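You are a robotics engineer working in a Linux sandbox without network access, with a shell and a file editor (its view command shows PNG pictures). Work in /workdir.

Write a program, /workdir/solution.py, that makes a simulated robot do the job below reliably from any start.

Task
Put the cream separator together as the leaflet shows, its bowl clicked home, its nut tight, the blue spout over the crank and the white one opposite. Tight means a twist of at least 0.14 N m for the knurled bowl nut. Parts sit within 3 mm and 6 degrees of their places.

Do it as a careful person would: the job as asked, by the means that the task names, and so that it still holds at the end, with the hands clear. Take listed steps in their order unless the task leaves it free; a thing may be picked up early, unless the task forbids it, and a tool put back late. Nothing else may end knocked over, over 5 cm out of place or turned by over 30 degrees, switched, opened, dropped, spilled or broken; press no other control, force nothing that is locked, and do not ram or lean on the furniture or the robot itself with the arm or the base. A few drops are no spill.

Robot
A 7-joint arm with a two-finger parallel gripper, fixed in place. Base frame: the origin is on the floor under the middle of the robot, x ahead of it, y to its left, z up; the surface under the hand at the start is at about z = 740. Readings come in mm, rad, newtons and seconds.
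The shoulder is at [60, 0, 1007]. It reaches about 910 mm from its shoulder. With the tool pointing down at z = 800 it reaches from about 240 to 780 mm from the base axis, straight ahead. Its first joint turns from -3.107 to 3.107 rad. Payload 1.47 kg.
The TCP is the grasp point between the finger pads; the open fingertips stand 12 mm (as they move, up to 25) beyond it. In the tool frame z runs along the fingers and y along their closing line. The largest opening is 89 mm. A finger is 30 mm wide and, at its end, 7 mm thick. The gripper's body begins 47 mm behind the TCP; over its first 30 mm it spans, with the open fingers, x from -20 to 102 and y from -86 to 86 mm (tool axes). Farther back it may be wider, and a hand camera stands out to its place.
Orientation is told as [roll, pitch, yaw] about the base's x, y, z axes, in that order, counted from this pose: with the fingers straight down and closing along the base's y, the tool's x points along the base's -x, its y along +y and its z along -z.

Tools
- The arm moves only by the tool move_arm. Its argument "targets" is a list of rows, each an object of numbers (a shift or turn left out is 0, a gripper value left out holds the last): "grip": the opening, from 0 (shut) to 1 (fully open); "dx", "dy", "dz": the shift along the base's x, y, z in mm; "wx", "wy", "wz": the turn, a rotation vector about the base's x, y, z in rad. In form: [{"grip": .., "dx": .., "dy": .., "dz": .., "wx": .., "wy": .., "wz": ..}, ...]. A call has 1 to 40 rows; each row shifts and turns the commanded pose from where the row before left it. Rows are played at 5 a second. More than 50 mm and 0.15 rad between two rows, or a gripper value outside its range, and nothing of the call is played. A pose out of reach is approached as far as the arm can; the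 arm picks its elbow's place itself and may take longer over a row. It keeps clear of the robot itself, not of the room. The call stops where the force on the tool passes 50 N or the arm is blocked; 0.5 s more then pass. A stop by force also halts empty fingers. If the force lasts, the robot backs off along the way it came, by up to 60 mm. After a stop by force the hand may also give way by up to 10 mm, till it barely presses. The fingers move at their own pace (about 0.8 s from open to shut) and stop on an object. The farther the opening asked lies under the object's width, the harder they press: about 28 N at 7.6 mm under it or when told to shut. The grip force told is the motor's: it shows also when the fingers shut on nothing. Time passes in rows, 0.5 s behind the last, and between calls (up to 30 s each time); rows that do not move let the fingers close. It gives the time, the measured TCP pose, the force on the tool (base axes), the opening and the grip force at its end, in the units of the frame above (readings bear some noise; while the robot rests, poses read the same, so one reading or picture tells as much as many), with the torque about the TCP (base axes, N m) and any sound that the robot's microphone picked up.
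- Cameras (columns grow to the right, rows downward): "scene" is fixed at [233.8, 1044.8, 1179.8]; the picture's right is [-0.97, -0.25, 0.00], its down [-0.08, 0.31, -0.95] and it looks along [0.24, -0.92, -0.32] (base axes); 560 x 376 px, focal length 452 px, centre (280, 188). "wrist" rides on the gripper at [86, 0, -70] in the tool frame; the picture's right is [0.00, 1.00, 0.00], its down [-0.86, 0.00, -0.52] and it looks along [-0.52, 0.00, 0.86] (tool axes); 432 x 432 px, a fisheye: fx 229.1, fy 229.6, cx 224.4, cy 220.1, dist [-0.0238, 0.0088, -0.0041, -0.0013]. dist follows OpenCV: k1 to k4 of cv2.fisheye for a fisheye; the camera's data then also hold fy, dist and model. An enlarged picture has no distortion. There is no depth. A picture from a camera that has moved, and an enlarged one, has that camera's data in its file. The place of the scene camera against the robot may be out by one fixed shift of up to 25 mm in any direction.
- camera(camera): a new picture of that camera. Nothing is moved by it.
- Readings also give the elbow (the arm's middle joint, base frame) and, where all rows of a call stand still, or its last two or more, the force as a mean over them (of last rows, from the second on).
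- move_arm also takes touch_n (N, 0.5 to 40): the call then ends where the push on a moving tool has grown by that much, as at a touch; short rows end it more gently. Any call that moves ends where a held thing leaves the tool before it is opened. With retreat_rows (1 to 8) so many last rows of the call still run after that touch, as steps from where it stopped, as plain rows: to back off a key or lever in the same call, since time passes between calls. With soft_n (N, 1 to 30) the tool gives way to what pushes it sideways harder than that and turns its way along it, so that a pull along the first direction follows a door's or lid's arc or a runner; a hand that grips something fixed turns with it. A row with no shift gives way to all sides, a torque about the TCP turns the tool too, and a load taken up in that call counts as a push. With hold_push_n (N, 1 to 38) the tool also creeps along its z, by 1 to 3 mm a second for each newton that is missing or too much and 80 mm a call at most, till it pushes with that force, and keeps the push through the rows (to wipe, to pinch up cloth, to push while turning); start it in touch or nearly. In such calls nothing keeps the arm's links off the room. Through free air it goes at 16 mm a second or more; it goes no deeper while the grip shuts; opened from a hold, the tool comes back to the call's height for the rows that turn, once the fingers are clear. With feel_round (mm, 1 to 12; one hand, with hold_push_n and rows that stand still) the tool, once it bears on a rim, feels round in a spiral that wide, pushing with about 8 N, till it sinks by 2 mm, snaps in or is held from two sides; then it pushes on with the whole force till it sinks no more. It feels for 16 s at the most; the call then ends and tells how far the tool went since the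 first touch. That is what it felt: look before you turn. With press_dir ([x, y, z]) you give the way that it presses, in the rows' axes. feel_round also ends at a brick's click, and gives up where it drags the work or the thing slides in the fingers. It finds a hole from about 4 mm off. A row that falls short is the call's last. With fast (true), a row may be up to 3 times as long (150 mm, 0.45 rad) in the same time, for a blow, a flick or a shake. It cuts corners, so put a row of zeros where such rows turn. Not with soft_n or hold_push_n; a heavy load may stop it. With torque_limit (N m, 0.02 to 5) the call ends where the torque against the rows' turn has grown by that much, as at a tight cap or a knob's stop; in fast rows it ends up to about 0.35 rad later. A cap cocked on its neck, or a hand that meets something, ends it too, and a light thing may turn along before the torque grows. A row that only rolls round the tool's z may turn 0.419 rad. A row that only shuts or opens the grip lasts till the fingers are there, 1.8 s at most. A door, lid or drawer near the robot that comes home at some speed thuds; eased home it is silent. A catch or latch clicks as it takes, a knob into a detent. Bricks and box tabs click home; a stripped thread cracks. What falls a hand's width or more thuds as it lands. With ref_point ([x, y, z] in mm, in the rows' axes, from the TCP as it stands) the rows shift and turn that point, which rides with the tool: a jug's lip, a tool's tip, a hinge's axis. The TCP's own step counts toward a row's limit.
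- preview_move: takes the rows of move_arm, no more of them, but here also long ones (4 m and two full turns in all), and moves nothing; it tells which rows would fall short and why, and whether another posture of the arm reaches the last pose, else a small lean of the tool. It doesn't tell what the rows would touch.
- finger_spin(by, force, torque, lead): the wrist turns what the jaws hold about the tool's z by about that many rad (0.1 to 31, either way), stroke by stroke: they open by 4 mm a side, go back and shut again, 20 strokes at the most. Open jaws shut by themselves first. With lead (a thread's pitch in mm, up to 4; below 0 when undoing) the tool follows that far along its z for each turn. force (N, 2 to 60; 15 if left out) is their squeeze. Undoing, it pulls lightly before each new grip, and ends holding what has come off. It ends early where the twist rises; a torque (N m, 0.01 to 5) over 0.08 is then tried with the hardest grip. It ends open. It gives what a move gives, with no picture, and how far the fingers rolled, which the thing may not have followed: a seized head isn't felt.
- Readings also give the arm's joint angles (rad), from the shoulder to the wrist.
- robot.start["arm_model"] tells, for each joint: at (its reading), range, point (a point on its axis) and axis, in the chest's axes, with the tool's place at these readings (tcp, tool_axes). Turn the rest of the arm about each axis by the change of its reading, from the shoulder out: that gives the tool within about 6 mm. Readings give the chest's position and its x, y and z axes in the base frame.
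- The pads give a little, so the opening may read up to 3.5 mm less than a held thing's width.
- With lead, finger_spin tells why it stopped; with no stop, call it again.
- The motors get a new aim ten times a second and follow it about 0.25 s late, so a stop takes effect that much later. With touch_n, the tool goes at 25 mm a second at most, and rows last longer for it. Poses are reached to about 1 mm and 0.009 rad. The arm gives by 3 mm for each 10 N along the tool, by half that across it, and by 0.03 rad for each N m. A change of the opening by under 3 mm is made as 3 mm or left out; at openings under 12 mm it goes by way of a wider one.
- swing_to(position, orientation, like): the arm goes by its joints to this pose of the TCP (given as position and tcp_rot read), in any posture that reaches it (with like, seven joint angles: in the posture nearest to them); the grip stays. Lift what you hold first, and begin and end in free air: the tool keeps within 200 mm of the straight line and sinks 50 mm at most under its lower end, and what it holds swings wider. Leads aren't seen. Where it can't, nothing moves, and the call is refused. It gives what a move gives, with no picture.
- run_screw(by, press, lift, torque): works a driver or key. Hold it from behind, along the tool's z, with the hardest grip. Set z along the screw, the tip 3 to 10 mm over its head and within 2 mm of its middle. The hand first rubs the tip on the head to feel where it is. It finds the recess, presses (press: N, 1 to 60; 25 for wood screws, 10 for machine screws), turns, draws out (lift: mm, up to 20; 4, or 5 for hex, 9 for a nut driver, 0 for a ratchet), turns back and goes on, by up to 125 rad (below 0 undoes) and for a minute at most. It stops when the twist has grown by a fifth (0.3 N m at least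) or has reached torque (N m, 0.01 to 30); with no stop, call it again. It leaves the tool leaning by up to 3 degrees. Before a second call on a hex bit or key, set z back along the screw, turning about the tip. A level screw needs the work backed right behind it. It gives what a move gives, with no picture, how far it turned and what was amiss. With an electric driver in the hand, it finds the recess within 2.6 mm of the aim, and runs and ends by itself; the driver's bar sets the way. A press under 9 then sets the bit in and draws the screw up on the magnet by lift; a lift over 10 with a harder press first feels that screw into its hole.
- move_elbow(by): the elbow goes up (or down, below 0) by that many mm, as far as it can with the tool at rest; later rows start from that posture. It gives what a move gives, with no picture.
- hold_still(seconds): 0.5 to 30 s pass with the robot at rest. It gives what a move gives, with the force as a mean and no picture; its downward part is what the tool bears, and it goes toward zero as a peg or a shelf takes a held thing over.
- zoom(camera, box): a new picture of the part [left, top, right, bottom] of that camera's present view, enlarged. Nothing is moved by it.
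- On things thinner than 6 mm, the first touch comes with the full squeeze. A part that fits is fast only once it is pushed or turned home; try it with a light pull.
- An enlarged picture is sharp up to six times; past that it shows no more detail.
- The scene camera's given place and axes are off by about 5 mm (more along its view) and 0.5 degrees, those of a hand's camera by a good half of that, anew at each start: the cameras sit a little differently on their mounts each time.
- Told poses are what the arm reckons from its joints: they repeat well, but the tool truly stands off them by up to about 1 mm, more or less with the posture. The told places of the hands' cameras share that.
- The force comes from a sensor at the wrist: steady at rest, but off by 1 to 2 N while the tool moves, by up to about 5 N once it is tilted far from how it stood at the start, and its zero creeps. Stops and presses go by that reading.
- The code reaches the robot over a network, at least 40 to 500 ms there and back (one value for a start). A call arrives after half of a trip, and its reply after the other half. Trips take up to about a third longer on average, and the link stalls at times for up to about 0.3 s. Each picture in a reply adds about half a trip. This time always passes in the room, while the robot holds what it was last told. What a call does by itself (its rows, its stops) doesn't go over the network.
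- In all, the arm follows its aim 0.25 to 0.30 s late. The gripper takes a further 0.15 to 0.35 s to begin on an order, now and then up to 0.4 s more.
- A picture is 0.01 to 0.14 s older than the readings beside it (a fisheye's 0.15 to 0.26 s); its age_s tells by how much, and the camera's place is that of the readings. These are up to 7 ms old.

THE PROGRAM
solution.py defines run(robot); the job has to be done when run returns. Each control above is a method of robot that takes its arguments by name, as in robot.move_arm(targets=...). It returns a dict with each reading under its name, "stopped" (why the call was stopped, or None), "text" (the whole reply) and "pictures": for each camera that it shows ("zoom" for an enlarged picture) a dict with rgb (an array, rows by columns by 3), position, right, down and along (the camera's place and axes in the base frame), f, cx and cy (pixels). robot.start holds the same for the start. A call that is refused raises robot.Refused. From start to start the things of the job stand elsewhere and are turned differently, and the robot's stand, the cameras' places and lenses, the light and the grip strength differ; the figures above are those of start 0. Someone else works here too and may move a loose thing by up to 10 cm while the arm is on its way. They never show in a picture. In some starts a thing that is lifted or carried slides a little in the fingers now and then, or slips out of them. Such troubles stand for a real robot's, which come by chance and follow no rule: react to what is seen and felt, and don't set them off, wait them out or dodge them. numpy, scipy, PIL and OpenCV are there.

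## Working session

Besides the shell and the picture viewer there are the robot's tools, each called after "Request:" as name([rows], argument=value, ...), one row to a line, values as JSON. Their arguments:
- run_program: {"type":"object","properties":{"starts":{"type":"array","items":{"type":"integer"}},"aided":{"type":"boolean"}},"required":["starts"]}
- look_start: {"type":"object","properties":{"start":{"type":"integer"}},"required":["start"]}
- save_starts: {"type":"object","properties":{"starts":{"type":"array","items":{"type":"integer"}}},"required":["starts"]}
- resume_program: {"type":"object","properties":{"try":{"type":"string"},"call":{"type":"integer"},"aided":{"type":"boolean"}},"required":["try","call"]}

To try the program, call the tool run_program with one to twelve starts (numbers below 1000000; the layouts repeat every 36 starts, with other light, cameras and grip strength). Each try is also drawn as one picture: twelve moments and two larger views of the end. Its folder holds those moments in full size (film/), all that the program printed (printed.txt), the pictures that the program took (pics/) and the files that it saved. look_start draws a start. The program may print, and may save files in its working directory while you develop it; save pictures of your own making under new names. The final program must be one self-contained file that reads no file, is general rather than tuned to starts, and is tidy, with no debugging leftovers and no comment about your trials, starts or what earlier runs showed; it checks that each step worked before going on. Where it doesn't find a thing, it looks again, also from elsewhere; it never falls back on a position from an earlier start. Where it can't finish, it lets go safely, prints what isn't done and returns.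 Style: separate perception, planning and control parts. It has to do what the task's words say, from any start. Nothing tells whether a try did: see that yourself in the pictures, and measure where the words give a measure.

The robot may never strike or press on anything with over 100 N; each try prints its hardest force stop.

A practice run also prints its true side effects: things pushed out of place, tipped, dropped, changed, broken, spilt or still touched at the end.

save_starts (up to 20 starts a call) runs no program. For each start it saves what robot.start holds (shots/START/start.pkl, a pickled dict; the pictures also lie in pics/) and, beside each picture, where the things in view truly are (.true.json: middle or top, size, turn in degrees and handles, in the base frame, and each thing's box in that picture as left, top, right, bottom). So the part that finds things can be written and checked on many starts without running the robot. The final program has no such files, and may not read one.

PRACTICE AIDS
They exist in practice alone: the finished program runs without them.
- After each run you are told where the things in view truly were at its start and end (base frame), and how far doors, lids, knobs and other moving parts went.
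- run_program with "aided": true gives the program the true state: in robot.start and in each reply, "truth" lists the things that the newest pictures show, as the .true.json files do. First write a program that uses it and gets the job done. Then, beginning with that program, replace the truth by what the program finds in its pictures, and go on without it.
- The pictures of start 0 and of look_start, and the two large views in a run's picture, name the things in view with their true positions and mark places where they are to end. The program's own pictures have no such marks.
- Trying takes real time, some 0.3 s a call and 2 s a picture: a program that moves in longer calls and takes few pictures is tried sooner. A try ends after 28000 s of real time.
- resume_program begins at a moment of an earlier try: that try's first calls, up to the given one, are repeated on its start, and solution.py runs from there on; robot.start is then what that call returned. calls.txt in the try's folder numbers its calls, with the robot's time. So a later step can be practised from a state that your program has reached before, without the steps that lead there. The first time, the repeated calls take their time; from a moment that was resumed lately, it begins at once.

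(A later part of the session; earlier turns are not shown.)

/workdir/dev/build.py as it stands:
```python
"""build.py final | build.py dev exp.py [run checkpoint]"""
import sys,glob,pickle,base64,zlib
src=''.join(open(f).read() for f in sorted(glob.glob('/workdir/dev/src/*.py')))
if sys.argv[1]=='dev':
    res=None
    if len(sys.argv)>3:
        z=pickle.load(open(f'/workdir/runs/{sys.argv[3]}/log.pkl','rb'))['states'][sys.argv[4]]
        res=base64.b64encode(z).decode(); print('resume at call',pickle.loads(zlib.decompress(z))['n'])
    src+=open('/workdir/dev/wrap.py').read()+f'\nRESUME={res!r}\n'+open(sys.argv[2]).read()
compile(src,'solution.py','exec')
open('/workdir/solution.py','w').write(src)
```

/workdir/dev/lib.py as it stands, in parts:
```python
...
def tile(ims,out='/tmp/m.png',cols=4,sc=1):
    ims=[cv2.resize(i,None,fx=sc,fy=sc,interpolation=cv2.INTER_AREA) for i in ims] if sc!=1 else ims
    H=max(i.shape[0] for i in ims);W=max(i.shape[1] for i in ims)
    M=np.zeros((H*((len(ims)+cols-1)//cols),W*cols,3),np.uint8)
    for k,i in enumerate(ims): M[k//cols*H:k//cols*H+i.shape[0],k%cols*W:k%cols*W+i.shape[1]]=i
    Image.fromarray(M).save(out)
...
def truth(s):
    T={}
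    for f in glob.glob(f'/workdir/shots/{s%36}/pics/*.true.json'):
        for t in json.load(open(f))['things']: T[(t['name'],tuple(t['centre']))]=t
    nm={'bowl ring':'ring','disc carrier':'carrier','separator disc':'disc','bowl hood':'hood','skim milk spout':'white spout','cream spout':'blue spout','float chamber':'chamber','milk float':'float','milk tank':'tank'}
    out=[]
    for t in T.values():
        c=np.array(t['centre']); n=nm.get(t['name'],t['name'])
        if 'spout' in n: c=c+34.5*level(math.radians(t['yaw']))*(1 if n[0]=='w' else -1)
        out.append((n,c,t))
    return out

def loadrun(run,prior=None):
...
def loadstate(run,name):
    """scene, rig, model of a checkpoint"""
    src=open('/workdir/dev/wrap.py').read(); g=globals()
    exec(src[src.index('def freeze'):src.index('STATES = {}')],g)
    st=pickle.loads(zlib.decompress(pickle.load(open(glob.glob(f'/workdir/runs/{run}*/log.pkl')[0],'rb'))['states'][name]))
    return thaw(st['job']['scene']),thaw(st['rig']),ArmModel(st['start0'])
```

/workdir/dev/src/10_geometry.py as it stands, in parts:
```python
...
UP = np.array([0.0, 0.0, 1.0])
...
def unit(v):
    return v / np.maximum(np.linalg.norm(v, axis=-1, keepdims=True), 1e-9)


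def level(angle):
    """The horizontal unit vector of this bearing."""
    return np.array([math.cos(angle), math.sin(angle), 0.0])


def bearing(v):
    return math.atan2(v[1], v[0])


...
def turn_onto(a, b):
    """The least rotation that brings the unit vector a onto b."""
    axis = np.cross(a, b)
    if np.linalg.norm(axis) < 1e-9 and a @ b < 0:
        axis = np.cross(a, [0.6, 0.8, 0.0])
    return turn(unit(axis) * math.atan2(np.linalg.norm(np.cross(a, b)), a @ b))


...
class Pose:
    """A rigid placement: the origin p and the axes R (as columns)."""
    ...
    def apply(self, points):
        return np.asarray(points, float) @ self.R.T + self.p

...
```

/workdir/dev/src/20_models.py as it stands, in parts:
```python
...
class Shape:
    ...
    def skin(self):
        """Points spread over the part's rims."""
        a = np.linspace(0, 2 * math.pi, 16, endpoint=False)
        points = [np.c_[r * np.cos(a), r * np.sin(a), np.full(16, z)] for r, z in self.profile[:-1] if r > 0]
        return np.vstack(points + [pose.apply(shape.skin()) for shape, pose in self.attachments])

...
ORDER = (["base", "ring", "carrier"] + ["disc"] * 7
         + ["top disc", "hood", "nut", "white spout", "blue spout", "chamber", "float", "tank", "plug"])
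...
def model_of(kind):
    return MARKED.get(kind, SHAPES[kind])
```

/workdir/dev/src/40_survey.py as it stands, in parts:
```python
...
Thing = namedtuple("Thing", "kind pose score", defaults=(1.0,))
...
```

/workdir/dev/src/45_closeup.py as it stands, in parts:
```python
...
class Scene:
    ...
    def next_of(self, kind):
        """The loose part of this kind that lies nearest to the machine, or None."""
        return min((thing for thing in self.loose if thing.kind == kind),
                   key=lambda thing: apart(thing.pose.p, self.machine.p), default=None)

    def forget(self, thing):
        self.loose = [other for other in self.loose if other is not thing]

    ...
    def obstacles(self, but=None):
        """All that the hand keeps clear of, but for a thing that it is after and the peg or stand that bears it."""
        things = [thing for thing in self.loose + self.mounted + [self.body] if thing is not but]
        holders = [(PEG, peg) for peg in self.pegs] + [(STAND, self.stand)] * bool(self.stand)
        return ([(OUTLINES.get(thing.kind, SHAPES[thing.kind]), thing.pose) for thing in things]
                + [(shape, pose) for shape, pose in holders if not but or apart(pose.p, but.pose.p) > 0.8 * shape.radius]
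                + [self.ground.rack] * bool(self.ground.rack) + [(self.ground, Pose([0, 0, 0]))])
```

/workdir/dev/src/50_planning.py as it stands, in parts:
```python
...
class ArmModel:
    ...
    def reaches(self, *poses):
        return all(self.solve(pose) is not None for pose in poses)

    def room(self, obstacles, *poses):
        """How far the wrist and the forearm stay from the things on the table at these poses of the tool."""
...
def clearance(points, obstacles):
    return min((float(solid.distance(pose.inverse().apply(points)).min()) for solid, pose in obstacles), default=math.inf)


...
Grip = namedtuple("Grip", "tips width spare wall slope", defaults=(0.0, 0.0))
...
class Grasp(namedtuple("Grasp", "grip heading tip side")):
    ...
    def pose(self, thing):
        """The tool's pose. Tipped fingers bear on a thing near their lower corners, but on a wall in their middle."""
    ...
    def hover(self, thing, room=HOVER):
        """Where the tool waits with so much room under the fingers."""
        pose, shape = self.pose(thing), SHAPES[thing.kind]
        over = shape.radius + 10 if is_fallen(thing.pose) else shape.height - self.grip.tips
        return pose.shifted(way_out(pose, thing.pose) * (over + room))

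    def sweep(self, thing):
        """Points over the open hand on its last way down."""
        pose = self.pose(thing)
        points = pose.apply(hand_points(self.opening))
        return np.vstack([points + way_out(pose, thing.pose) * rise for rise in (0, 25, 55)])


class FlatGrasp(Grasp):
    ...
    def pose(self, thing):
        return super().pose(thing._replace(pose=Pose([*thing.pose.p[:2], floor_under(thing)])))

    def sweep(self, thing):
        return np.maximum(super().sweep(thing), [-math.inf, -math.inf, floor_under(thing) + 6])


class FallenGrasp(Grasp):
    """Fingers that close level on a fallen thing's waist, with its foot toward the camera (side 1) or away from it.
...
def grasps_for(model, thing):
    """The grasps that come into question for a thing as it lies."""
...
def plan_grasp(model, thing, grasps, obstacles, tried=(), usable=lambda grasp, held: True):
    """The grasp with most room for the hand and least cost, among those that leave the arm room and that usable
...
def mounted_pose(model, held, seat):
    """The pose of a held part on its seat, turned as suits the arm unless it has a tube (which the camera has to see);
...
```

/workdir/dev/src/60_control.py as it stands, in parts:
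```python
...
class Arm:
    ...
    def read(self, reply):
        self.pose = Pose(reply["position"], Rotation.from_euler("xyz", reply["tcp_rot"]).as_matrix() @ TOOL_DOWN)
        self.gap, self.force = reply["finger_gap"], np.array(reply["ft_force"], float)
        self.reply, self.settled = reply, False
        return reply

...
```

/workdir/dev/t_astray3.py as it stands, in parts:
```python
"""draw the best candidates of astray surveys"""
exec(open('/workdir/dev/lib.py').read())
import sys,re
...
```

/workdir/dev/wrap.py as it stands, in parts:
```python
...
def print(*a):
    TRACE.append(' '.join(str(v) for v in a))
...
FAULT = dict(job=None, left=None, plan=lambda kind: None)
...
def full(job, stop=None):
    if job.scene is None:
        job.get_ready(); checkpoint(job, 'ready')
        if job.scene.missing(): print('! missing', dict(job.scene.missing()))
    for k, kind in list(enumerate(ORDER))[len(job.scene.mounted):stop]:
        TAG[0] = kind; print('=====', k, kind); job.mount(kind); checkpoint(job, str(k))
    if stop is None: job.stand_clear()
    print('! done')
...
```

```bash
cd /workdir; cat > dev/t_plan3.py <<'E'
"""Monte Carlo: is there a grasp for a late part anywhere round the machine?"""
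exec(open('/workdir/dev/lib.py').read())
import sys
rng=np.random.default_rng(int(sys.argv[1]))
runs='056_start0 058_start37 058_start38 058_start39 058_start40 058_start41 058_start42 058_start43 062_start44 062_start45 062_start46 062_start47 062_start48 062_start49 056_start14 056_start15 056_start16 058_start17 058_start18 058_start19'.split()
for it in range(int(sys.argv[2])):
    run=runs[rng.integers(20)]; scene,rig,model=loadstate(run,'ready')
    kind=['float','chamber','float','tank','blue spout'][rng.integers(5)]
    for k in ORDER[:ORDER.index(kind)]:
        seat=scene.seat(k); scene.forget(scene.next_of(k)); scene.mounted.append(Thing(k,seat))
    th=scene.next_of(kind); scene.forget(th); obs=scene.obstacles()
    for _ in range(200):
        p=th.pose.p+rng.uniform(0,100)*level(rng.uniform(0,7))
        t2=th._replace(pose=Pose(p,th.pose.R))
        pts=t2.pose.apply(model_of(kind).skin())
        if clearance(pts,obs[:-1])>8 and clearance(pts,obs[-1:])>0: break
    else: continue
    scene.loose.append(t2); seat=scene.seat(kind)
    g=plan_grasp(model,t2,grasps_for(model,t2),scene.obstacles(but=t2),(),lambda g,held:mounted_pose(model,held,seat))
    print(run,kind,scene.machine.p[:2].astype(int),(p-scene.machine.p)[:2].astype(int),'NONE' if g is None else 'ok tip %.2f'%g.tip,flush=True)
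E
(timeout 500 python3 dev/t_plan3.py 1 150 > /tmp/p1.txt &  timeout 500 python3 dev/t_plan3.py 2 150 > /tmp/p2.txt; wait); cat /tmp/p1.txt /tmp/p2.txt | wc -l; grep -h NONE /tmp/p1.txt /tmp/p2.txt
```

```text
300
058_start41 float [529  49] [347 273] NONE
056_start15 float [629 -50] [269 336] NONE
056_start16 float [580  49] [198  -5] NONE
058_start41 float [529  49] [382 299] NONE
058_start41 float [529  49] [410 247] NONE
056_start15 float [629 -50] [282 333] NONE
```

```bash
cd /workdir; cat > dev/stress.py <<'E'
def experiment(job):
    rng = np.random.default_rng(int(np.abs(job.arm.pose.p).sum() * 10))
    done = set()
    def plan(kind):
        if kind in done: return None
        done.add(kind)
        return rng.uniform(15, 450) if rng.random() < 0.4 else None
    FAULT['plan'] = plan
    full(job)
E
cp -r dev/src /tmp/src_bak_067; python3 dev/build.py dev dev/stress.py
```

```text
(no output)
```

Request:
run_program(starts=[50,51,52,53,54,55])

```text
start 50: the program ran to its end; ended at 599 s after 282 calls; force stops 0; side effects: none; picture: runs/067_start50/film.png
truly, at the start (base frame, mm): bowl ring middle [431.0, 305.0, 753.0], turned -109.0 degrees; disc carrier middle [510.0, -49.0, 762.0], turned 16.0 degrees; separator disc middle [593.0, 498.0, 771.0], turned -100.0 degrees; separator disc middle [580.0, 430.0, 771.0], turned -100.0 degrees; separator disc middle [567.0, 361.0, 771.0], turned -100.0 degrees; separator disc middle [555.0, 292.0, 771.0], turned -100.0 degrees; separator disc middle [675.0, 483.0, 771.0], turned -100.0 degrees; separator disc middle [663.0, 414.0, 771.0], turned -100.0 degrees; separator disc middle [650.0, 346.0, 771.0], turned -100.0 degrees; top disc middle [637.0, 277.0, 777.0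], turned -100.0 degrees; bowl hood middle [403.0, 511.0, 768.0], turned 31.0 degrees; skim milk spout middle [469.0, -187.0, 764.0], turned 178.0 degrees; cream spout middle [507.0, -426.0, 756.0], turned 101.0 degrees; float chamber middle [712.0, -156.0, 763.0], turned 81.0 degrees; milk float middle [724.0, 66.0, 750.0], turned 143.0 degrees; milk tank middle [699.0, -375.0, 784.0], turned 175.0 degrees
truly, at the end (base frame, mm): bowl ring middle [473.0, 295.0, 750.0], turned -109.0 degrees; disc carrier middle [510.0, -49.0, 762.0], turned 16.0 degrees; separator disc middle [593.0, 498.0, 771.0], turned -100.0 degrees; separator disc middle [580.0, 430.0, 771.0], turned -100.0 degrees; separator disc middle [567.0, 361.0, 771.0], turned -100.0 degrees; separator disc middle [555.0, 292.0, 771.0], turned -100.0 degrees; separator disc middle [675.0, 483.0, 771.0], turned -100.0 degrees; separator disc middle [663.0, 414.0, 771.0], turned -100.0 degrees; separator disc middle [650.0, 346.0, 771.0], turned -100.0 degrees; top disc middle [637.0, 277.0, 777.0], turned -100.0 degrees; bowl hood middle [403.0, 511.0, 768.0], turned 31.0 degrees; skim milk spout middle [469.0, -187.0, 764.0], turned 178.0 degrees; cream spout middle [507.0, -426.0, 756.0], turned 101.0 degrees; float chamber middle [712.0, -156.0, 763.0], turned 81.0 degrees; milk float middle [724.0, 66.0, 750.0], turned 143.0 degrees; milk tank middle [699.0, -375.0, 784.0], turned 175.0 degrees
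! INJECTED ring [447.6, 298.0, 984.9]
! LOST ring [447.6 298.  984.9] ['set_on', 'lay_ring', 'bring_over', 'travel', 'check_hold'] call 101
! LOST ring [473.01 295.22 749.11] ['set_on', 'pick_up', 'hover_over', 'go_over'] call 111
! LOST ring [473.08 295.11 748.88] ['set_on', 'pick_up', 'hover_over', 'go_over'] call 121
! LOST ring [472.68 295.19 749.05] ['set_on', 'pick_up', 'hover_over', 'go_over'] call 147
! LOST ring [472.76 295.13 748.89] ['set_on', 'pick_up', 'hover_over', 'go_over'] call 171
! LOST ring [472.77 295.06 748.63] ['set_on', 'pick_up', 'hover_over', 'go_over'] call 226
! FAILED ring <run_path>.Trouble: the ring is not to be seen where the hand can get at it call 282

start 51: the program ran to its end; ended at 1293 s after 756 calls; force stops 0; side effects: sep nut on the floor; picture: runs/067_start51/film.png
truly, at the start (base frame, mm): bowl ring middle [450.0, 207.0, 753.0], turned -84.0 degrees; disc carrier middle [456.0, 306.0, 762.0], turned -9.0 degrees; separator disc middle [629.0, 358.0, 771.0], turned -91.0 degrees; separator disc middle [628.0, 288.0, 771.0], turned -91.0 degrees; separator disc middle [627.0, 218.0, 771.0], turned -91.0 degrees; separator disc middle [626.0, 148.0, 771.0], turned -91.0 degrees; separator disc middle [713.0, 357.0, 771.0], turned -91.0 degrees; separator disc middle [712.0, 287.0, 771.0], turned -91.0 degrees; separator disc middle [711.0, 217.0, 771.0], turned -91.0 degrees; top disc middle [710.0, 147.0, 777.0], turned -91.0 degrees; bowl hood middle [529.0, 446.0, 768.0], turned -11.0 degrees; skim milk spout middle [540.0, -234.0, 764.0], turned -135.0 degrees; cream spout middle [511.0, -485.0, 756.0], turned -55.0 degrees; float chamber middle [761.0, -171.0, 763.0], turned 97.0 degrees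; milk float middle [823.0, 255.0, 750.0], turned 43.0 degrees; milk tank middle [790.0, -473.0, 784.0], turned 82.0 degrees
truly, at the end (base frame, mm): bowl ring middle [630.0, -51.0, 874.0], turned -177.0 degrees; bowl hood middle [630.0, -50.0, 904.0], turned -31.0 degrees; skim milk spout middle [540.0, -234.0, 764.0], turned -135.0 degrees; cream spout middle [511.0, -485.0, 756.0], turned -55.0 degrees; float chamber middle [761.0, -171.0, 763.0], turned 97.0 degrees; milk float middle [823.0, 255.0, 750.0], turned 43.0 degrees; milk tank middle [790.0, -473.0, 784.0], turned 82.0 degrees; tap plug middle [713.0, 77.0, 804.0], turned -90.0 degrees; bowl bottom middle [630.0, -50.0, 904.0], turned 113.0 degrees; ring holder middle [448.0, 208.0, 747.0], turned -79.0 degrees
! INJECTED carrier [549.0, 117.1, 1023.8]
! LOST carrier [ 549.   117.1 1023.8] ['set_on', 'lower_onto', 'bring_over', 'travel', 'check_hold'] call 128
! INJECTED disc [626.2, 148.0, 970.8]
! LOST disc [626.2 148.  970.8] ['set_on', 'lower_onto', 'bring_over', 'travel', 'check_hold'] call 175
! LOST disc [571.3 167.5 791.9] ['set_on', 'pick_up', 'shift', 'move', 'check_hold'] call 190
! LOST disc [578.03 167.84 752.2 ] ['set_on', 'pick_up', 'hover_over', 'go_over'] call 196
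! LOST disc [571.2 162.8 790.7] ['set_on', 'pick_up', 'shift', 'move', 'check_hold'] call 233
! LOST disc [580.71 156.55 748.67] ['set_on', 'pick_up', '_shut', 'shut_on'] call 273
! LOST disc [583.01 162.48 753.79] ['set_on', 'pick_up', 'hover_over', 'see'] call 283
! LOST disc [535.3 243.8 777.4] ['set_on', 'pick_up', 'shift', 'move', 'check_hold'] call 375
! LOST nut [ 630.4  -45.9 1010.3] ['set_on', 'lower_onto', 'bring_over', 'travel', 'check_hold'] call 626
! OFF nut [ 1.49  6.11 -0.69] tilt 17.2 yaw -0.8 share 0.43
! OFF nut [ 0.25 -0.17  0.78] tilt 0.4 yaw -0.0 share 0.00
! LOST nut [ 498.06 -657.6   755.54] ['set_on', 'pick_up', 'hover_over', 'go_over'] call 692
! FAILED nut <run_path>.Trouble: the nut is not to be seen where the hand can get at it call 756

start 52: the program ran to its end; ended at 976 s after 563 calls; force stops 0; side effects: none; picture: runs/067_start52/film.png
truly, at the start (base frame, mm): bowl ring middle [422.0, 234.0, 753.0], turned -93.0 degrees; disc carrier middle [365.0, 415.0, 762.0], turned 40.0 degrees; separator disc middle [534.0, 473.0, 771.0], turned -91.0 degrees; separator disc middle [533.0, 403.0, 771.0], turned -91.0 degrees; separator disc middle [532.0, 333.0, 771.0], turned -91.0 degrees; separator disc middle [531.0, 263.0, 771.0], turned -91.0 degrees; separator disc middle [618.0, 471.0, 771.0], turned -91.0 degrees; separator disc middle [617.0, 401.0, 771.0], turned -91.0 degrees; separator disc middle [616.0, 331.0, 771.0], turned -91.0 degrees; top disc middle [615.0, 261.0, 777.0], turned -91.0 degrees; bowl hood middle [425.0, 612.0, 768.0], turned 123.0 degrees; skim milk spout middle [476.0, -171.0, 764.0], turned -26.0 degrees; cream spout middle [470.0, -456.0, 756.0], turned -26.0 degrees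; float chamber middle [717.0, -174.0, 763.0], turned 20.0 degrees; milk float middle [748.0, 35.0, 750.0], turned -152.0 degrees; milk tank middle [709.0, -434.0, 784.0], turned -151.0 degrees
truly, at the end (base frame, mm): bowl ring middle [580.0, 49.0, 874.0], turned -87.0 degrees; disc carrier middle [580.0, 50.0, 899.0], turned -8.0 degrees; separator disc middle [580.0, 50.0, 904.0], turned -129.0 degrees; top disc middle [511.0, 146.0, 767.0], turned -51.0 degrees; bowl hood middle [425.0, 612.0, 768.0], turned 123.0 degrees; skim milk spout middle [476.0, -171.0, 764.0], turned -26.0 degrees; cream spout middle [470.0, -456.0, 756.0], turned -26.0 degrees; float chamber middle [717.0, -174.0, 763.0], turned 20.0 degrees; milk float middle [748.0, 35.0, 750.0], turned -152.0 degrees; milk tank middle [709.0, -434.0, 784.0], turned -151.0 degrees; tap plug middle [617.0, 192.0, 804.0], turned -91.0 degrees; bowl bottom middle [580.0, 50.0, 904.0], turned 87.0 degrees; knurled bowl nut middle [455.0, 482.0, 747.0], turned -99.0 degrees; disc holder middle [574.0, 332.0, 760.0], turned -91.0 degrees; ring holder middle [428.0, 239.0, 747.0], turned -92.0 degrees
! INJECTED disc [570.3, 91.6, 1003.2]
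! LOST disc [ 570.3   91.6 1003.2] ['set_on', 'lower_onto', 'bring_over', 'travel', 'check_hold'] call 160
! OFF disc [ 1.85 -0.56 -5.76] tilt 2.4 yaw -0.2 share 0.51
! OFF disc [0.05 0.81 1.21] tilt 4.9 yaw 0.1 share 0.46
! SLID disc d [ 2.06 -1.53 -2.52] w [-13.79  -2.42  -2.88] share 0.91 world [471.36 237.37 820.56] tilt 165.8 yaw -6.3
! LOST disc [ 530.8 -339.   768.3] ['set_on', 'lower_onto', 'target_on', 'put_aside', 'roll_over', 'shift', 'move', 'check_hold'] call 196
! LOST disc [ 558.08 -328.94  766.97] ['set_on', 'lower_onto', 'target_on'] call 285
! LOST disc [ 526.1 -329.1 1006.9] ['set_on', 'lower_onto', 'bring_over', 'travel', 'check_hold'] call 362
! LOST disc [ 558.26 -328.97  766.21] ['set_on', 'lower_onto', 'target_on'] call 393
! INJECTED top disc [598.2, 157.4, 1019.3]
! LOST top disc [ 598.2  157.4 1019.3] ['set_on', 'lower_onto', 'bring_over', 'travel', 'check_hold'] call 497
! OFF top disc [-0.94  0.94 -6.12] tilt 11.8 yaw 0.5 share 0.61
! OFF top disc [-0.14 -0.38 -3.09] tilt 0.5 yaw 0.0 share 0.57
! FAILED top disc <run_path>.Trouble: the top disc is not to be seen where the hand can get at it call 563

start 53: the program ran to its end; ended at 1435 s after 715 calls; force stops 0; side effects: none; picture: runs/067_start53/film.png
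truly, at the start (base frame, mm): bowl ring middle [388.0, 207.0, 753.0], turned -87.0 degrees; disc carrier middle [724.0, 367.0, 762.0], turned 63.0 degrees; separator disc middle [553.0, 395.0, 771.0], turned -90.0 degrees; separator disc middle [553.0, 325.0, 771.0], turned -90.0 degrees; separator disc middle [553.0, 255.0, 771.0], turned -90.0 degrees; separator disc middle [553.0, 185.0, 771.0], turned -90.0 degrees; separator disc middle [637.0, 395.0, 771.0], turned -90.0 degrees; separator disc middle [637.0, 325.0, 771.0], turned -90.0 degrees; separator disc middle [637.0, 255.0, 771.0], turned -90.0 degrees; top disc middle [637.0, 185.0, 777.0], turned -90.0 degrees; bowl hood middle [439.0, 515.0, 768.0], turned 101.0 degrees; skim milk spout middle [476.0, -223.0, 764.0], turned 168.0 degrees; cream spout middle [481.0, -475.0, 756.0], turned 61.0 degrees; float chamber middle [665.0, -205.0, 763.0], turned 99.0 degrees; milk float middle [746.0, 133.0, 750.0], turned -160.0 degrees; milk tank middle [707.0, -522.0, 784.0], turned -9.0 degrees
truly, at the end (base frame, mm): skim milk spout middle [578.0, -16.0, 892.0], turned -89.0 degrees; cream spout middle [580.0, -85.0, 922.0], turned -91.0 degrees; float chamber middle [580.0, -51.0, 955.0], turned 112.0 degrees; milk tank middle [581.0, -51.0, 1015.0], turned 97.0 degrees; tap plug middle [580.0, -51.0, 1035.0], turned -16.0 degrees
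! INJECTED base [550.9, -56.7, 960.6]
! LOST base [550.9 -56.7 960.6] ['set_on', 'lower_onto', 'bring_over', 'travel', 'check_hold'] call 50
! OFF base [-0.31 -0.31  1.83] tilt 0.6 yaw -0.0 share 0.00
! OFF base [ 0.2   0.11 -0.49] tilt 0.4 yaw -0.0 share 0.00
! INJECTED top disc [637.5, 184.0, 1019.3]
! LOST top disc [ 637.5  184.  1019.3] ['set_on', 'lower_onto', 'bring_over', 'travel', 'check_hold'] call 384
! INJECTED nut [439.1, 283.9, 827.7]
! LOST nut [439.1 283.9 827.7] ['set_on', 'pick_up', 'shift', 'move', 'check_hold'] call 454
! INJECTED white spout [469.4, -168.7, 937.5]
! LOST white spout [ 469.4 -168.7  937.5] ['set_on', 'lower_onto', 'bring_over', 'travel', 'check_hold'] call 511
! SLID white spout d [-2.37  1.79  0.71] w [-0.39 -0.06  0.  ] share 0.78 world [ 459.9  -175.62  799.02] tilt 0.3 yaw -28.9
! INJECTED float [668.8, 117.9, 1050.1]
! LOST float [ 668.8  117.9 1050.1] ['set_on', 'lower_onto', 'bring_over', 'travel', 'check_hold'] call 617
! SLID tank d [ 0.06 -1.89 -3.25] w [2.25 0.06 0.32] share 0.88 world [ 709.6  -521.13  804.7 ] tilt 2.5 yaw 0.1
! OFF plug [-4.    0.1  -2.19] tilt 3.4 yaw -0.0 share 0.90
! done

start 54: the program ran to its end; ended at 1292 s after 661 calls; force stops 0; side effects: none; picture: runs/067_start54/film.png
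truly, at the start (base frame, mm): bowl ring middle [338.0, 170.0, 753.0], turned -71.0 degrees; disc carrier middle [314.0, -143.0, 762.0], turned -128.0 degrees; separator disc middle [456.0, 398.0, 771.0], turned -92.0 degrees; separator disc middle [454.0, 328.0, 771.0], turned -92.0 degrees; separator disc middle [452.0, 259.0, 771.0], turned -92.0 degrees; separator disc middle [450.0, 189.0, 771.0], turned -92.0 degrees; separator disc middle [540.0, 396.0, 771.0], turned -92.0 degrees; separator disc middle [538.0, 326.0, 771.0], turned -92.0 degrees; separator disc middle [536.0, 256.0, 771.0], turned -92.0 degrees; top disc middle [534.0, 186.0, 777.0], turned -92.0 degrees; bowl hood middle [437.0, 501.0, 768.0], turned 81.0 degrees; skim milk spout middle [354.0, -266.0, 764.0], turned -171.0 degrees; cream spout middle [374.0, -473.0, 756.0], turned -121.0 degrees; float chamber middle [533.0, -240.0, 763.0], turned 12.0 degrees; milk float middle [681.0, 60.0, 750.0], turned -118.0 degrees; milk tank middle [573.0, -454.0, 784.0], turned -89.0 degrees
truly, at the end (base frame, mm): skim milk spout middle [480.0, -15.0, 892.0], turned -91.0 degrees; cream spout middle [480.0, -85.0, 922.0], turned -90.0 degrees; float chamber middle [481.0, -50.0, 955.0], turned 43.0 degrees; milk tank middle [480.0, -50.0, 1015.0], turned -54.0 degrees; tap plug middle [480.0, -50.0, 1035.0], turned -112.0 degrees; separator crank middle [480.0, -142.0, 774.0], turned to 0.0 degrees (shut 0.0, open 360.0)
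truly, parts that move: separator crank turns from 0 (shut) to 360 (open) degrees: 0 at the start, 0 to 0 on the way, 0 at the end
! INJECTED disc [471.3, 14.8, 1003.2]
! LOST disc [ 471.3   14.8 1003.2] ['set_on', 'lower_onto', 'bring_over', 'travel', 'check_hold'] call 152
! OFF disc [ 1.84  1.17 -4.09] tilt 3.3 yaw -0.1 share 0.55
! OFF disc [ 1.03  1.06 -2.43] tilt 3.4 yaw -0.0 share 0.49
! SLID disc d [-0.04  0.4   0.25] w [-7.55 -0.4   4.18] share 0.87 world [443.13 138.41 824.81] tilt 179.4 yaw -8.5
! LOST disc [306.44 438.25 766.24] ['set_on', 'lower_onto', 'target_on'] call 189
! INJECTED hood [433.1, 495.8, 1011.6]
! LOST hood [ 433.1  495.8 1011.6] ['set_on', 'lower_onto', 'bring_over', 'travel', 'check_hold'] call 422
! LOST chamber [ 533.37 -240.09  740.  ] ['set_on', 'pick_up', 'reach_round', 'see'] call 555
! SLID plug d [-0.79  2.39 -0.96] w [-2.15 -0.47  0.33] share 0.94 world [532.8  112.19 812.6 ] tilt 2.5 yaw 0.0
! done

start 55: the program ran to its end; ended at 1407 s after 770 calls; force stops 0; side effects: none; picture: runs/067_start55/film.png
truly, at the start (base frame, mm): bowl ring middle [432.0, 254.0, 753.0], turned -55.0 degrees; disc carrier middle [718.0, 230.0, 762.0], turned 158.0 degrees; separator disc middle [553.0, 445.0, 771.0], turned -90.0 degrees; separator disc middle [553.0, 375.0, 771.0], turned -90.0 degrees; separator disc middle [553.0, 305.0, 771.0], turned -90.0 degrees; separator disc middle [553.0, 235.0, 771.0], turned -90.0 degrees; separator disc middle [637.0, 445.0, 771.0], turned -90.0 degrees; separator disc middle [637.0, 375.0, 771.0], turned -90.0 degrees; separator disc middle [637.0, 305.0, 771.0], turned -90.0 degrees; top disc middle [637.0, 235.0, 777.0], turned -90.0 degrees; bowl hood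 middle [441.0, 433.0, 768.0], turned 47.0 degrees; skim milk spout middle [477.0, -219.0, 764.0], turned -79.0 degrees; cream spout middle [470.0, -432.0, 756.0], turned -19.0 degrees; float chamber middle [709.0, -117.0, 763.0], turned -121.0 degrees; milk float middle [728.0, 44.0, 750.0], turned -45.0 degrees; milk tank middle [693.0, -378.0, 784.0], turned 178.0 degrees
truly, at the end (base frame, mm): skim milk spout middle [581.0, 34.0, 892.0], turned -94.0 degrees; cream spout middle [580.0, -35.0, 922.0], turned -91.0 degrees; float chamber middle [580.0, 0.0, 955.0], turned -84.0 degrees; milk tank middle [580.0, -1.0, 1015.0], turned -124.0 degrees; tap plug middle [660.0, 96.0, 754.0], turned -122.0 degrees
! SLID base d [ 0.17  0.21 22.17] w [-0.04 -0.24  0.  ] share 0.80 world [406.87 108.92 777.49] tilt 0.2 yaw 0.0
! INJECTED base [406.6, 109.0, 949.5]
! LOST base [406.6 109.  949.5] ['set_on', 'lower_onto', 'bring_over', 'travel', 'check_hold'] call 49
! SLID ring d [-0.29 -1.26 -0.83] w [ 3.11 -0.22  0.08] share 0.89 world [424.33 266.36 811.52] tilt 13.8 yaw 0.9
! INJECTED hood [440.5, 432.4, 1011.8]
! LOST hood [ 440.5  432.4 1011.8] ['set_on', 'lower_onto', 'bring_over', 'travel', 'check_hold'] call 383
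! LOST nut [656.  526.9 797.6] ['set_on', 'pick_up', 'shift', 'move', 'check_hold'] call 425
! SLID white spout d [-0.38  2.12 -1.49] w [-0.26 -0.48  0.  ] share 0.79 world [ 485.28 -254.93  801.78] tilt 0.7 yaw 101.0
! SLID white spout d [-1.01  2.6   3.46] w [-2.93 -2.44 -0.03] share 0.76 world [581.29  -2.89 959.44] tilt 3.8 yaw 90.1
! INJECTED plug [635.2, 164.3, 1063.0]
! LOST plug [ 635.2  164.3 1063. ] ['set_on', 'lower_onto', 'bring_over', 'travel', 'check_hold'] call 648
! LOST plug [618.45 132.02 742.15] ['set_on', 'pick_up', 'hover_over', 'go_over'] call 655
! LOST plug [619.07 133.01 742.26] ['set_on', 'pick_up', 'hover_over', 'go_over'] call 659
! LOST plug [703.95  55.49 749.21] ['set_on', 'pick_up', 'hover_over', 'go_over'] call 714
! FAILED plug <run_path>.Trouble: the plug is not to be seen where the hand can get at it call 770
```

```bash
cd /workdir; grep -E "SURVEY|GRASP" runs/067_start50/trace.txt | tail -12| cut -c1-200; grep -E "SURVEY|GRASP" runs/067_start52/trace.txt | tail -4| cut -c1-200;  grep -E "SURVEY|GRASP" runs/067_start55/trace.txt | tail -9| cut -c1-200; grep -n -A12 "INJECTED ring" runs/067_start50/trace.txt | grep picture; grep -n -A40 "INJECTED top" runs/067_start52/trace.txt | grep picture;  grep -n -A16 "INJECTED plug" runs/067_start55/trace.txt | grep picture
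```

```text
SURVEY {'ring': 1} -> ring [473 296   0] t0 0.41
GRASP ring FlatGrasp heading -0.63 (out 0.62) tip 0.00 side 1
GRASP ring None
SURVEY {'ring': 1} -> ring [473 295   9] t15 0.37
GRASP ring None
SURVEY {'ring': 1} -> ring [473 295   9] t15 0.26
GRASP ring None
SURVEY {'ring': 1} -> ring [473 295   9] t14 0.18
SURVEY {'ring': 1} -> ring [473 295   9] t15 0.18
GRASP ring None
SURVEY {'ring': 1} -> 
SURVEY {'ring': 1} -> 
GRASP top disc Grasp heading 0.94 (out 0.44) tip 0.00 side 0
SURVEY {'top disc': 1} -> 
SURVEY {'top disc': 1} -> 
SURVEY {'top disc': 1} -> 
SURVEY {'plug': 1} -> plug [618 132   2] t81 0.38
GRASP plug None
SURVEY {'plug': 1} -> plug [619 133   2] t82 0.23
GRASP plug None
SURVEY {'plug': 1} -> plug [633 141   1] t84 0.20
SURVEY {'plug': 1} -> plug [704  55   9] t91 0.16
GRASP plug None
SURVEY {'plug': 1} -> plug [620 130  12] t89 0.17
SURVEY {'plug': 1} -> 
132- #105 picture 31
134- #107 picture 32
658- #499 picture 129
662- #502 picture 130
664- #504 picture 131
667- #506 picture 132
669- #508 picture 133
672- #510 picture 134
674- #512 picture 135
676- #514 picture 136
678- #516 picture 137
680- #518 picture 138
682- #520 picture 139
684- #522 picture 140
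686- #524 picture 141
688- #526 picture 142
690- #528 picture 143
692- #530 picture 144
694- #532 picture 145
876- #653 picture 173
878- #655 picture 174
883- #657 picture 175
885- #659 picture 176
```

```bash
cd /workdir; cat > /tmp/v.py <<'E'
exec(open('/workdir/dev/lib.py').read())
ims=[]
for run,idx in (('067_start50',[31,33]),('067_start52',[132,133]),('067_start55',[173,174])):
    rig,pics=loadrun(run)
    for i in idx: ims.append(cv2.resize(pics[i].rgb,(520,520)))
tile(ims,cols=3)
E
python3 /tmp/v.py
```

```text
(no output)
```

View /tmp/m.png

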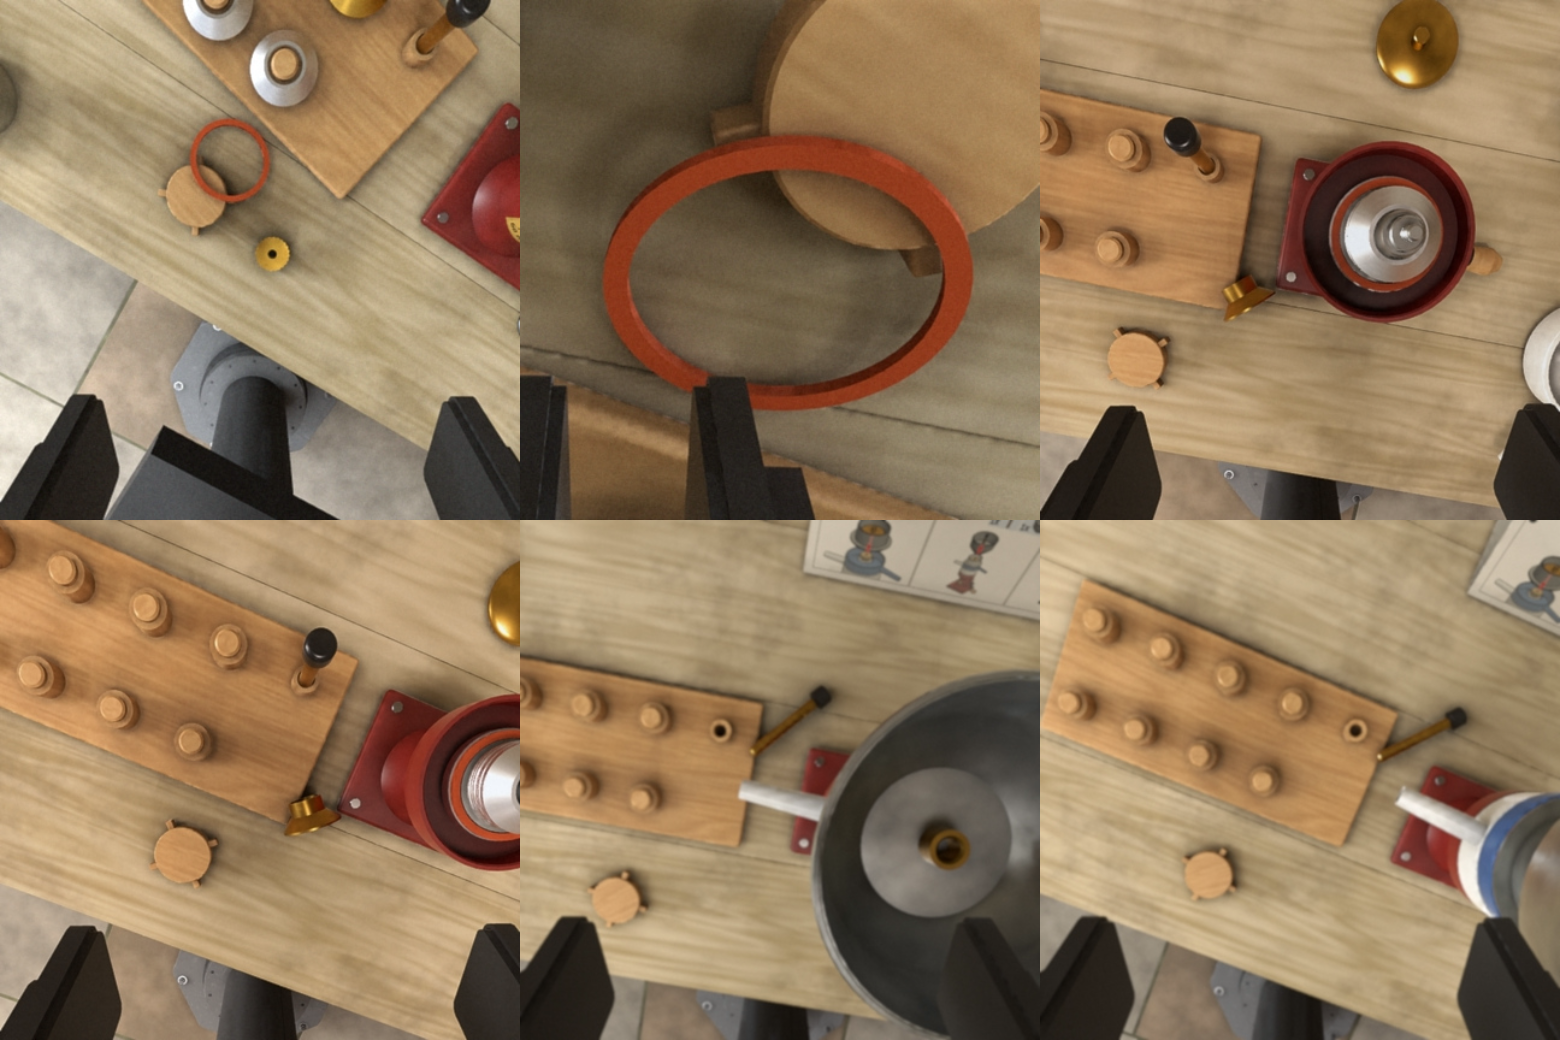

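```bash
cd /workdir; cat > /tmp/tp.py <<'E'
exec(open('/workdir/dev/lib.py').read())
for run,foot,ax in (('067_start55',[618,132,745.],[82,-70,6.]),('062_start49',[497,43,745.],[101,-34,6.])):
    scene,rig,model=loadstate(run,'17')
    scene.forget(scene.next_of('plug'))
    thing=Thing('plug',Pose(foot,turn_onto(UP,unit(np.array(ax)))))
    obs=scene.obstacles(); f=bearing(-thing.pose.axis)
    for grip in (Grip(94,21.6,14),Grip(65,11.6,12),Grip(40,11.6,12),Grip(15,11.6,12)):
      for side in (1,-1):
        o=[]
        for tip in (-0.9,-0.6,-0.3,0,0.3,0.6):
            g=FallenGrasp(grip,f+math.pi*(side<0),side*tip,side)
            pts=g.sweep(thing); poses=g.pose(thing),g.hover(thing)
            rooms=sorted((round(clearance(pts,[o_])),i) for i,o_ in enumerate(obs))
            o.append('%.1f: z%.1f r%d(%d) a%s'%(tip,pts[:,2].min()-740,*rooms[0],'%.0f'%model.room(obs,*poses) if model.reaches(*poses) else 'X'))
        print(grip.tips,side,' | '.join(o))
E
python3 /tmp/tp.py; grep -E "^!|SURVEY|GRASP|SEE|HELD" runs/067_start51/trace.txt | sed -n '/INJECTED disc/,/call 375/p' | cut -c1-170
```

```text
94 1 -0.9: z-16.4 r-5(29) a24 | -0.6: z3.3 r-3(13) a-33 | -0.3: z4.3 r2(17) a-38 | 0.0: z5.9 r3(17) a-44 | 0.3: z4.3 r4(30) a-41 | 0.6: z3.3 r-16(30) aX
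94 -1 -0.9: z2.8 r-3(13) a24 | -0.6: z3.3 r-3(13) a-33 | -0.3: z4.3 r2(17) a-38 | 0.0: z5.9 r3(17) a-44 | 0.3: z4.3 r4(30) a-42 | 0.6: z3.3 r-16(30) aX
65 1 -0.9: z-18.0 r-6(29) a49 | -0.6: z1.1 r4(13) a-12 | -0.3: z2.0 r0(13) a-37 | 0.0: z3.6 r3(17) a-43 | 0.3: z2.0 r4(29) a-41 | 0.6: z1.1 r-11(30) aX
65 -1 -0.9: z0.8 r-2(22) a49 | -0.6: z1.1 r4(13) a-12 | -0.3: z2.0 r0(13) a-37 | 0.0: z3.6 r3(17) a-42 | 0.3: z2.0 r4(29) a-41 | 0.6: z1.1 r-11(30) aX
40 1 -0.9: z-19.4 r-6(29) a71 | -0.6: z-0.3 r-4(13) a7 | -0.3: z0.7 r0(13) a-44 | 0.0: z2.2 r-2(29) a-41 | 0.3: z0.7 r-5(29) a-39 | 0.6: z-0.3 r-5(30) a-36
40 -1 -0.9: z-0.6 r-3(22) a71 | -0.6: z-0.3 r-4(13) a7 | -0.3: z0.7 r0(13) a-44 | 0.0: z2.2 r-2(29) a-41 | 0.3: z0.7 r-5(29) a-39 | 0.6: z-0.3 r-5(30) a-36
15 1 -0.9: z-20.8 r-6(29) a94 | -0.6: z-1.7 r-4(29) a28 | -0.3: z-0.7 r-3(13) a-26 | 0.0: z0.8 r-1(13) a-34 | 0.3: z-0.7 r-5(29) a-44 | 0.6: z-1.7 r-4(29) a-41
15 -1 -0.9: z-2.0 r-6(29) a94 | -0.6: z-1.7 r-4(29) a28 | -0.3: z-0.7 r-3(13) a-26 | 0.0: z0.8 r-1(13) a-34 | 0.3: z-0.7 r-5(29) a-44 | 0.6: z-1.7 r-4(29) a-41
94 1 -0.9: z-16.3 r-7(18) a-21 | -0.6: z3.3 r-5(18) a-43 | -0.3: z4.4 r-4(13) a-44 | 0.0: z6.0 r-3(13) a-41 | 0.3: z4.4 r5(30) a-37 | 0.6: z3.3 r-9(30) a-20
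94 -1 -0.9: z2.9 r-7(18) a-21 | -0.6: z3.3 r-5(18) a-44 | -0.3: z4.4 r-4(13) a-44 | 0.0: z6.0 r1(17) a-41 | 0.3: z4.4 r5(30) a-37 | 0.6: z3.3 r-9(30) a-20
65 1 -0.9: z-18.0 r-9(18) a4 | -0.6: z1.1 r-6(18) a-43 | -0.3: z2.1 r-4(18) a-40 | 0.0: z3.6 r-3(13) a-42 | 0.3: z2.1 r-4(13) a-42 | 0.6: z1.1 r-7(30) a-24
65 -1 -0.9: z0.8 r-9(18) a4 | -0.6: z1.1 r-6(18) a-43 | -0.3: z2.1 r-4(13) a-40 | 0.0: z3.6 r-3(18) a-42 | 0.3: z2.1 r0(13) a-42 | 0.6: z1.1 r-7(30) a-25
40 1 -0.9: z-19.4 r-5(18) a27 | -0.6: z-0.3 r-8(18) a-34 | -0.3: z0.7 r-6(18) a-36 | 0.0: z2.2 r-4(18) a-36 | 0.3: z0.7 r-5(18) a-38 | 0.6: z-0.3 r-5(18) a-36
40 -1 -0.9: z-0.6 r-5(18) a27 | -0.6: z-0.3 r-8(18) a-34 | -0.3: z0.7 r-6(18) a-36 | 0.0: z2.2 r-4(13) a-36 | 0.3: z0.7 r-5(18) a-38 | 0.6: z-0.3 r-5(18) a-36
15 1 -0.9: z-20.8 r-3(18) a50 | -0.6: z-1.7 r-6(18) a-13 | -0.3: z-0.7 r-7(18) a-42 | 0.0: z0.8 r-4(18) a-43 | 0.3: z-0.7 r-7(18) a-43 | 0.6: z-1.7 r-5(18) a-37
15 -1 -0.9: z-2.0 r-3(13) a50 | -0.6: z-1.7 r-6(18) a-13 | -0.3: z-0.7 r-7(18) a-42 | 0.0: z0.8 r-4(18) a-44 | 0.3: z-0.7 r-7(18) a-43 | 0.6: z-1.7 r-5(18) a-38
! INJECTED disc [626.2, 148.0, 970.8]
! LOST disc [626.2 148.  970.8] ['set_on', 'lower_onto', 'bring_over', 'travel', 'check_hold'] call 175
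SURVEY {'disc': 1} -> disc [578 167   9] t20 0.37
GRASP disc Grasp heading 0.06 (out 0.31) tip 0.00 side 0
SEE disc [577.63 167.25 748.96] tilt 18.4 yaw 1.0 moved [-0.35  0.66  0.19] share 0.86
SEE disc [577.74 166.86 748.77] tilt 17.9 yaw 1.0 moved [ 0.11 -0.4  -0.18] share 0.92
! LOST disc [571.3 167.5 791.9] ['set_on', 'pick_up', 'shift', 'move', 'check_hold'] call 190
SURVEY {'disc': 1} -> disc [578 168  12] t42 0.30
GRASP disc None
! LOST disc [578.03 167.84 752.2 ] ['set_on', 'pick_up', 'hover_over', 'go_over'] call 196
SURVEY {'disc': 1} -> disc [578 168  14] t42 0.21
SURVEY {'disc': 1} -> disc [577 162   9] t19 0.26
GRASP disc Grasp heading 3.05 (out 0.30) tip 0.00 side 0
SEE disc [576.94 162.38 748.7 ] tilt 17.5 yaw 1.0 moved [-0.23  0.47 -0.47] share 0.90
SEE disc [576.89 162.17 748.55] tilt 17.3 yaw 1.0 moved [-0.05 -0.21 -0.15] share 0.88
! LOST disc [571.2 162.8 790.7] ['set_on', 'pick_up', 'shift', 'move', 'check_hold'] call 233
SURVEY {'disc': 1} -> disc [583 155  15] t37 0.21
SURVEY {'disc': 1} -> disc [581 156   9] t21 0.26
GRASP disc Grasp heading -0.46 (out 0.29) tip -0.45 side 0
SEE disc [580.53 156.22 748.91] tilt 18.2 yaw 1.1 moved [-0.44  0.02 -0.25] share 0.93
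SEE disc [580.71 156.55 748.67] tilt 18.0 yaw 1.1 moved [ 0.18  0.33 -0.24] share 0.86
! LOST disc [580.71 156.55 748.67] ['set_on', 'pick_up', '_shut', 'shut_on'] call 273
SURVEY {'disc': 1} -> disc [583 162  14] t41 0.24
GRASP disc Grasp heading 0.55 (out 0.30) tip -0.45 side 0
SEE disc [582.92 162.39 753.24] tilt 40.2 yaw -5.0 moved [-0.09 -0.09 -0.55] share 0.00
! LOST disc [583.01 162.48 753.79] ['set_on', 'pick_up', 'hover_over', 'see'] call 283
SURVEY {'disc': 1} -> disc [542 242   0] t0 0.36
GRASP disc Grasp heading 0.87 (out 0.37) tip 0.00 side 0
SEE disc [629.78 217.4  765.  ] tilt 0.0 yaw 0.0 moved [ 2.78 -0.6   0.  ] share 0.87
SEE disc [629.51 217.45 765.  ] tilt 0.0 yaw 0.0 moved [-0.27  0.06  0.  ] share 0.88
HELD disc d [ 0.05  0.43 -0.44] w [-0.79 -0.12 -0.  ] share 0.91 world [630.11 217.54 825.18] tilt 0.8 yaw 0.1
HELD disc d [ 0.06  0.   -0.02] w [-0.04  0.02 -0.  ] share 0.88 world [630.83 -50.33 961.72] tilt 0.1 yaw -54.5
HELD disc d [-0.01  0.01  0.  ] w [-0.02 -0.04  0.  ] share 0.89 world [631.09 -50.15 919.23] tilt 0.1 yaw -54.5
HELD disc d [ 0.01 -0.    0.02] w [ 0.    0.03 -0.  ] share 0.88 world [629.72 -49.85 919.5 ] tilt 0.1 yaw -54.5
GRASP disc Grasp heading 0.82 (out 0.32) tip 0.00 side 0
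SEE disc [713.77 217.41 765.  ] tilt 0.0 yaw 0.0 moved [2.77 0.41 0.  ] share 0.89
SEE disc [713.54 217.28 765.  ] tilt 0.0 yaw 0.0 moved [-0.23 -0.13  0.  ] share 0.91
HELD disc d [-0.33 -0.23 -0.02] w [-0.01 -0.1   0.  ] share 0.94 world [713.94 217.4  825.03] tilt 0.1 yaw 0.1
HELD disc d [ 0.03 -0.03  0.03] w [0.01 0.09 0.  ] share 0.87 world [630.39 -50.16 960.36] tilt 0.2 yaw -52.1
HELD disc d [-0.04  0.05 -0.01] w [-0.04 -0.06  0.  ] share 0.88 world [630.89 -50.12 919.14] tilt 0.2 yaw -52.1
HELD disc d [ 0.02 -0.04  0.04] w [ 0.    0.03 -0.  ] share 0.87 world [629.74 -49.86 919.08] tilt 0.2 yaw -52.1
GRASP disc FlatGrasp heading -0.03 (out 0.47) tip 0.75 side 0
SEE disc [540.99 243.45 740.  ] tilt 0.0 yaw 0.0 moved [-1.01  1.45  0.  ] share 0.91
SEE disc [540.98 243.38 740.  ] tilt 0.0 yaw 0.0 moved [-0.01 -0.08  0.  ] share 0.90
! LOST disc [535.3 243.8 777.4] ['set_on', 'pick_up', 'shift', 'move', 'check_hold'] call 375
```

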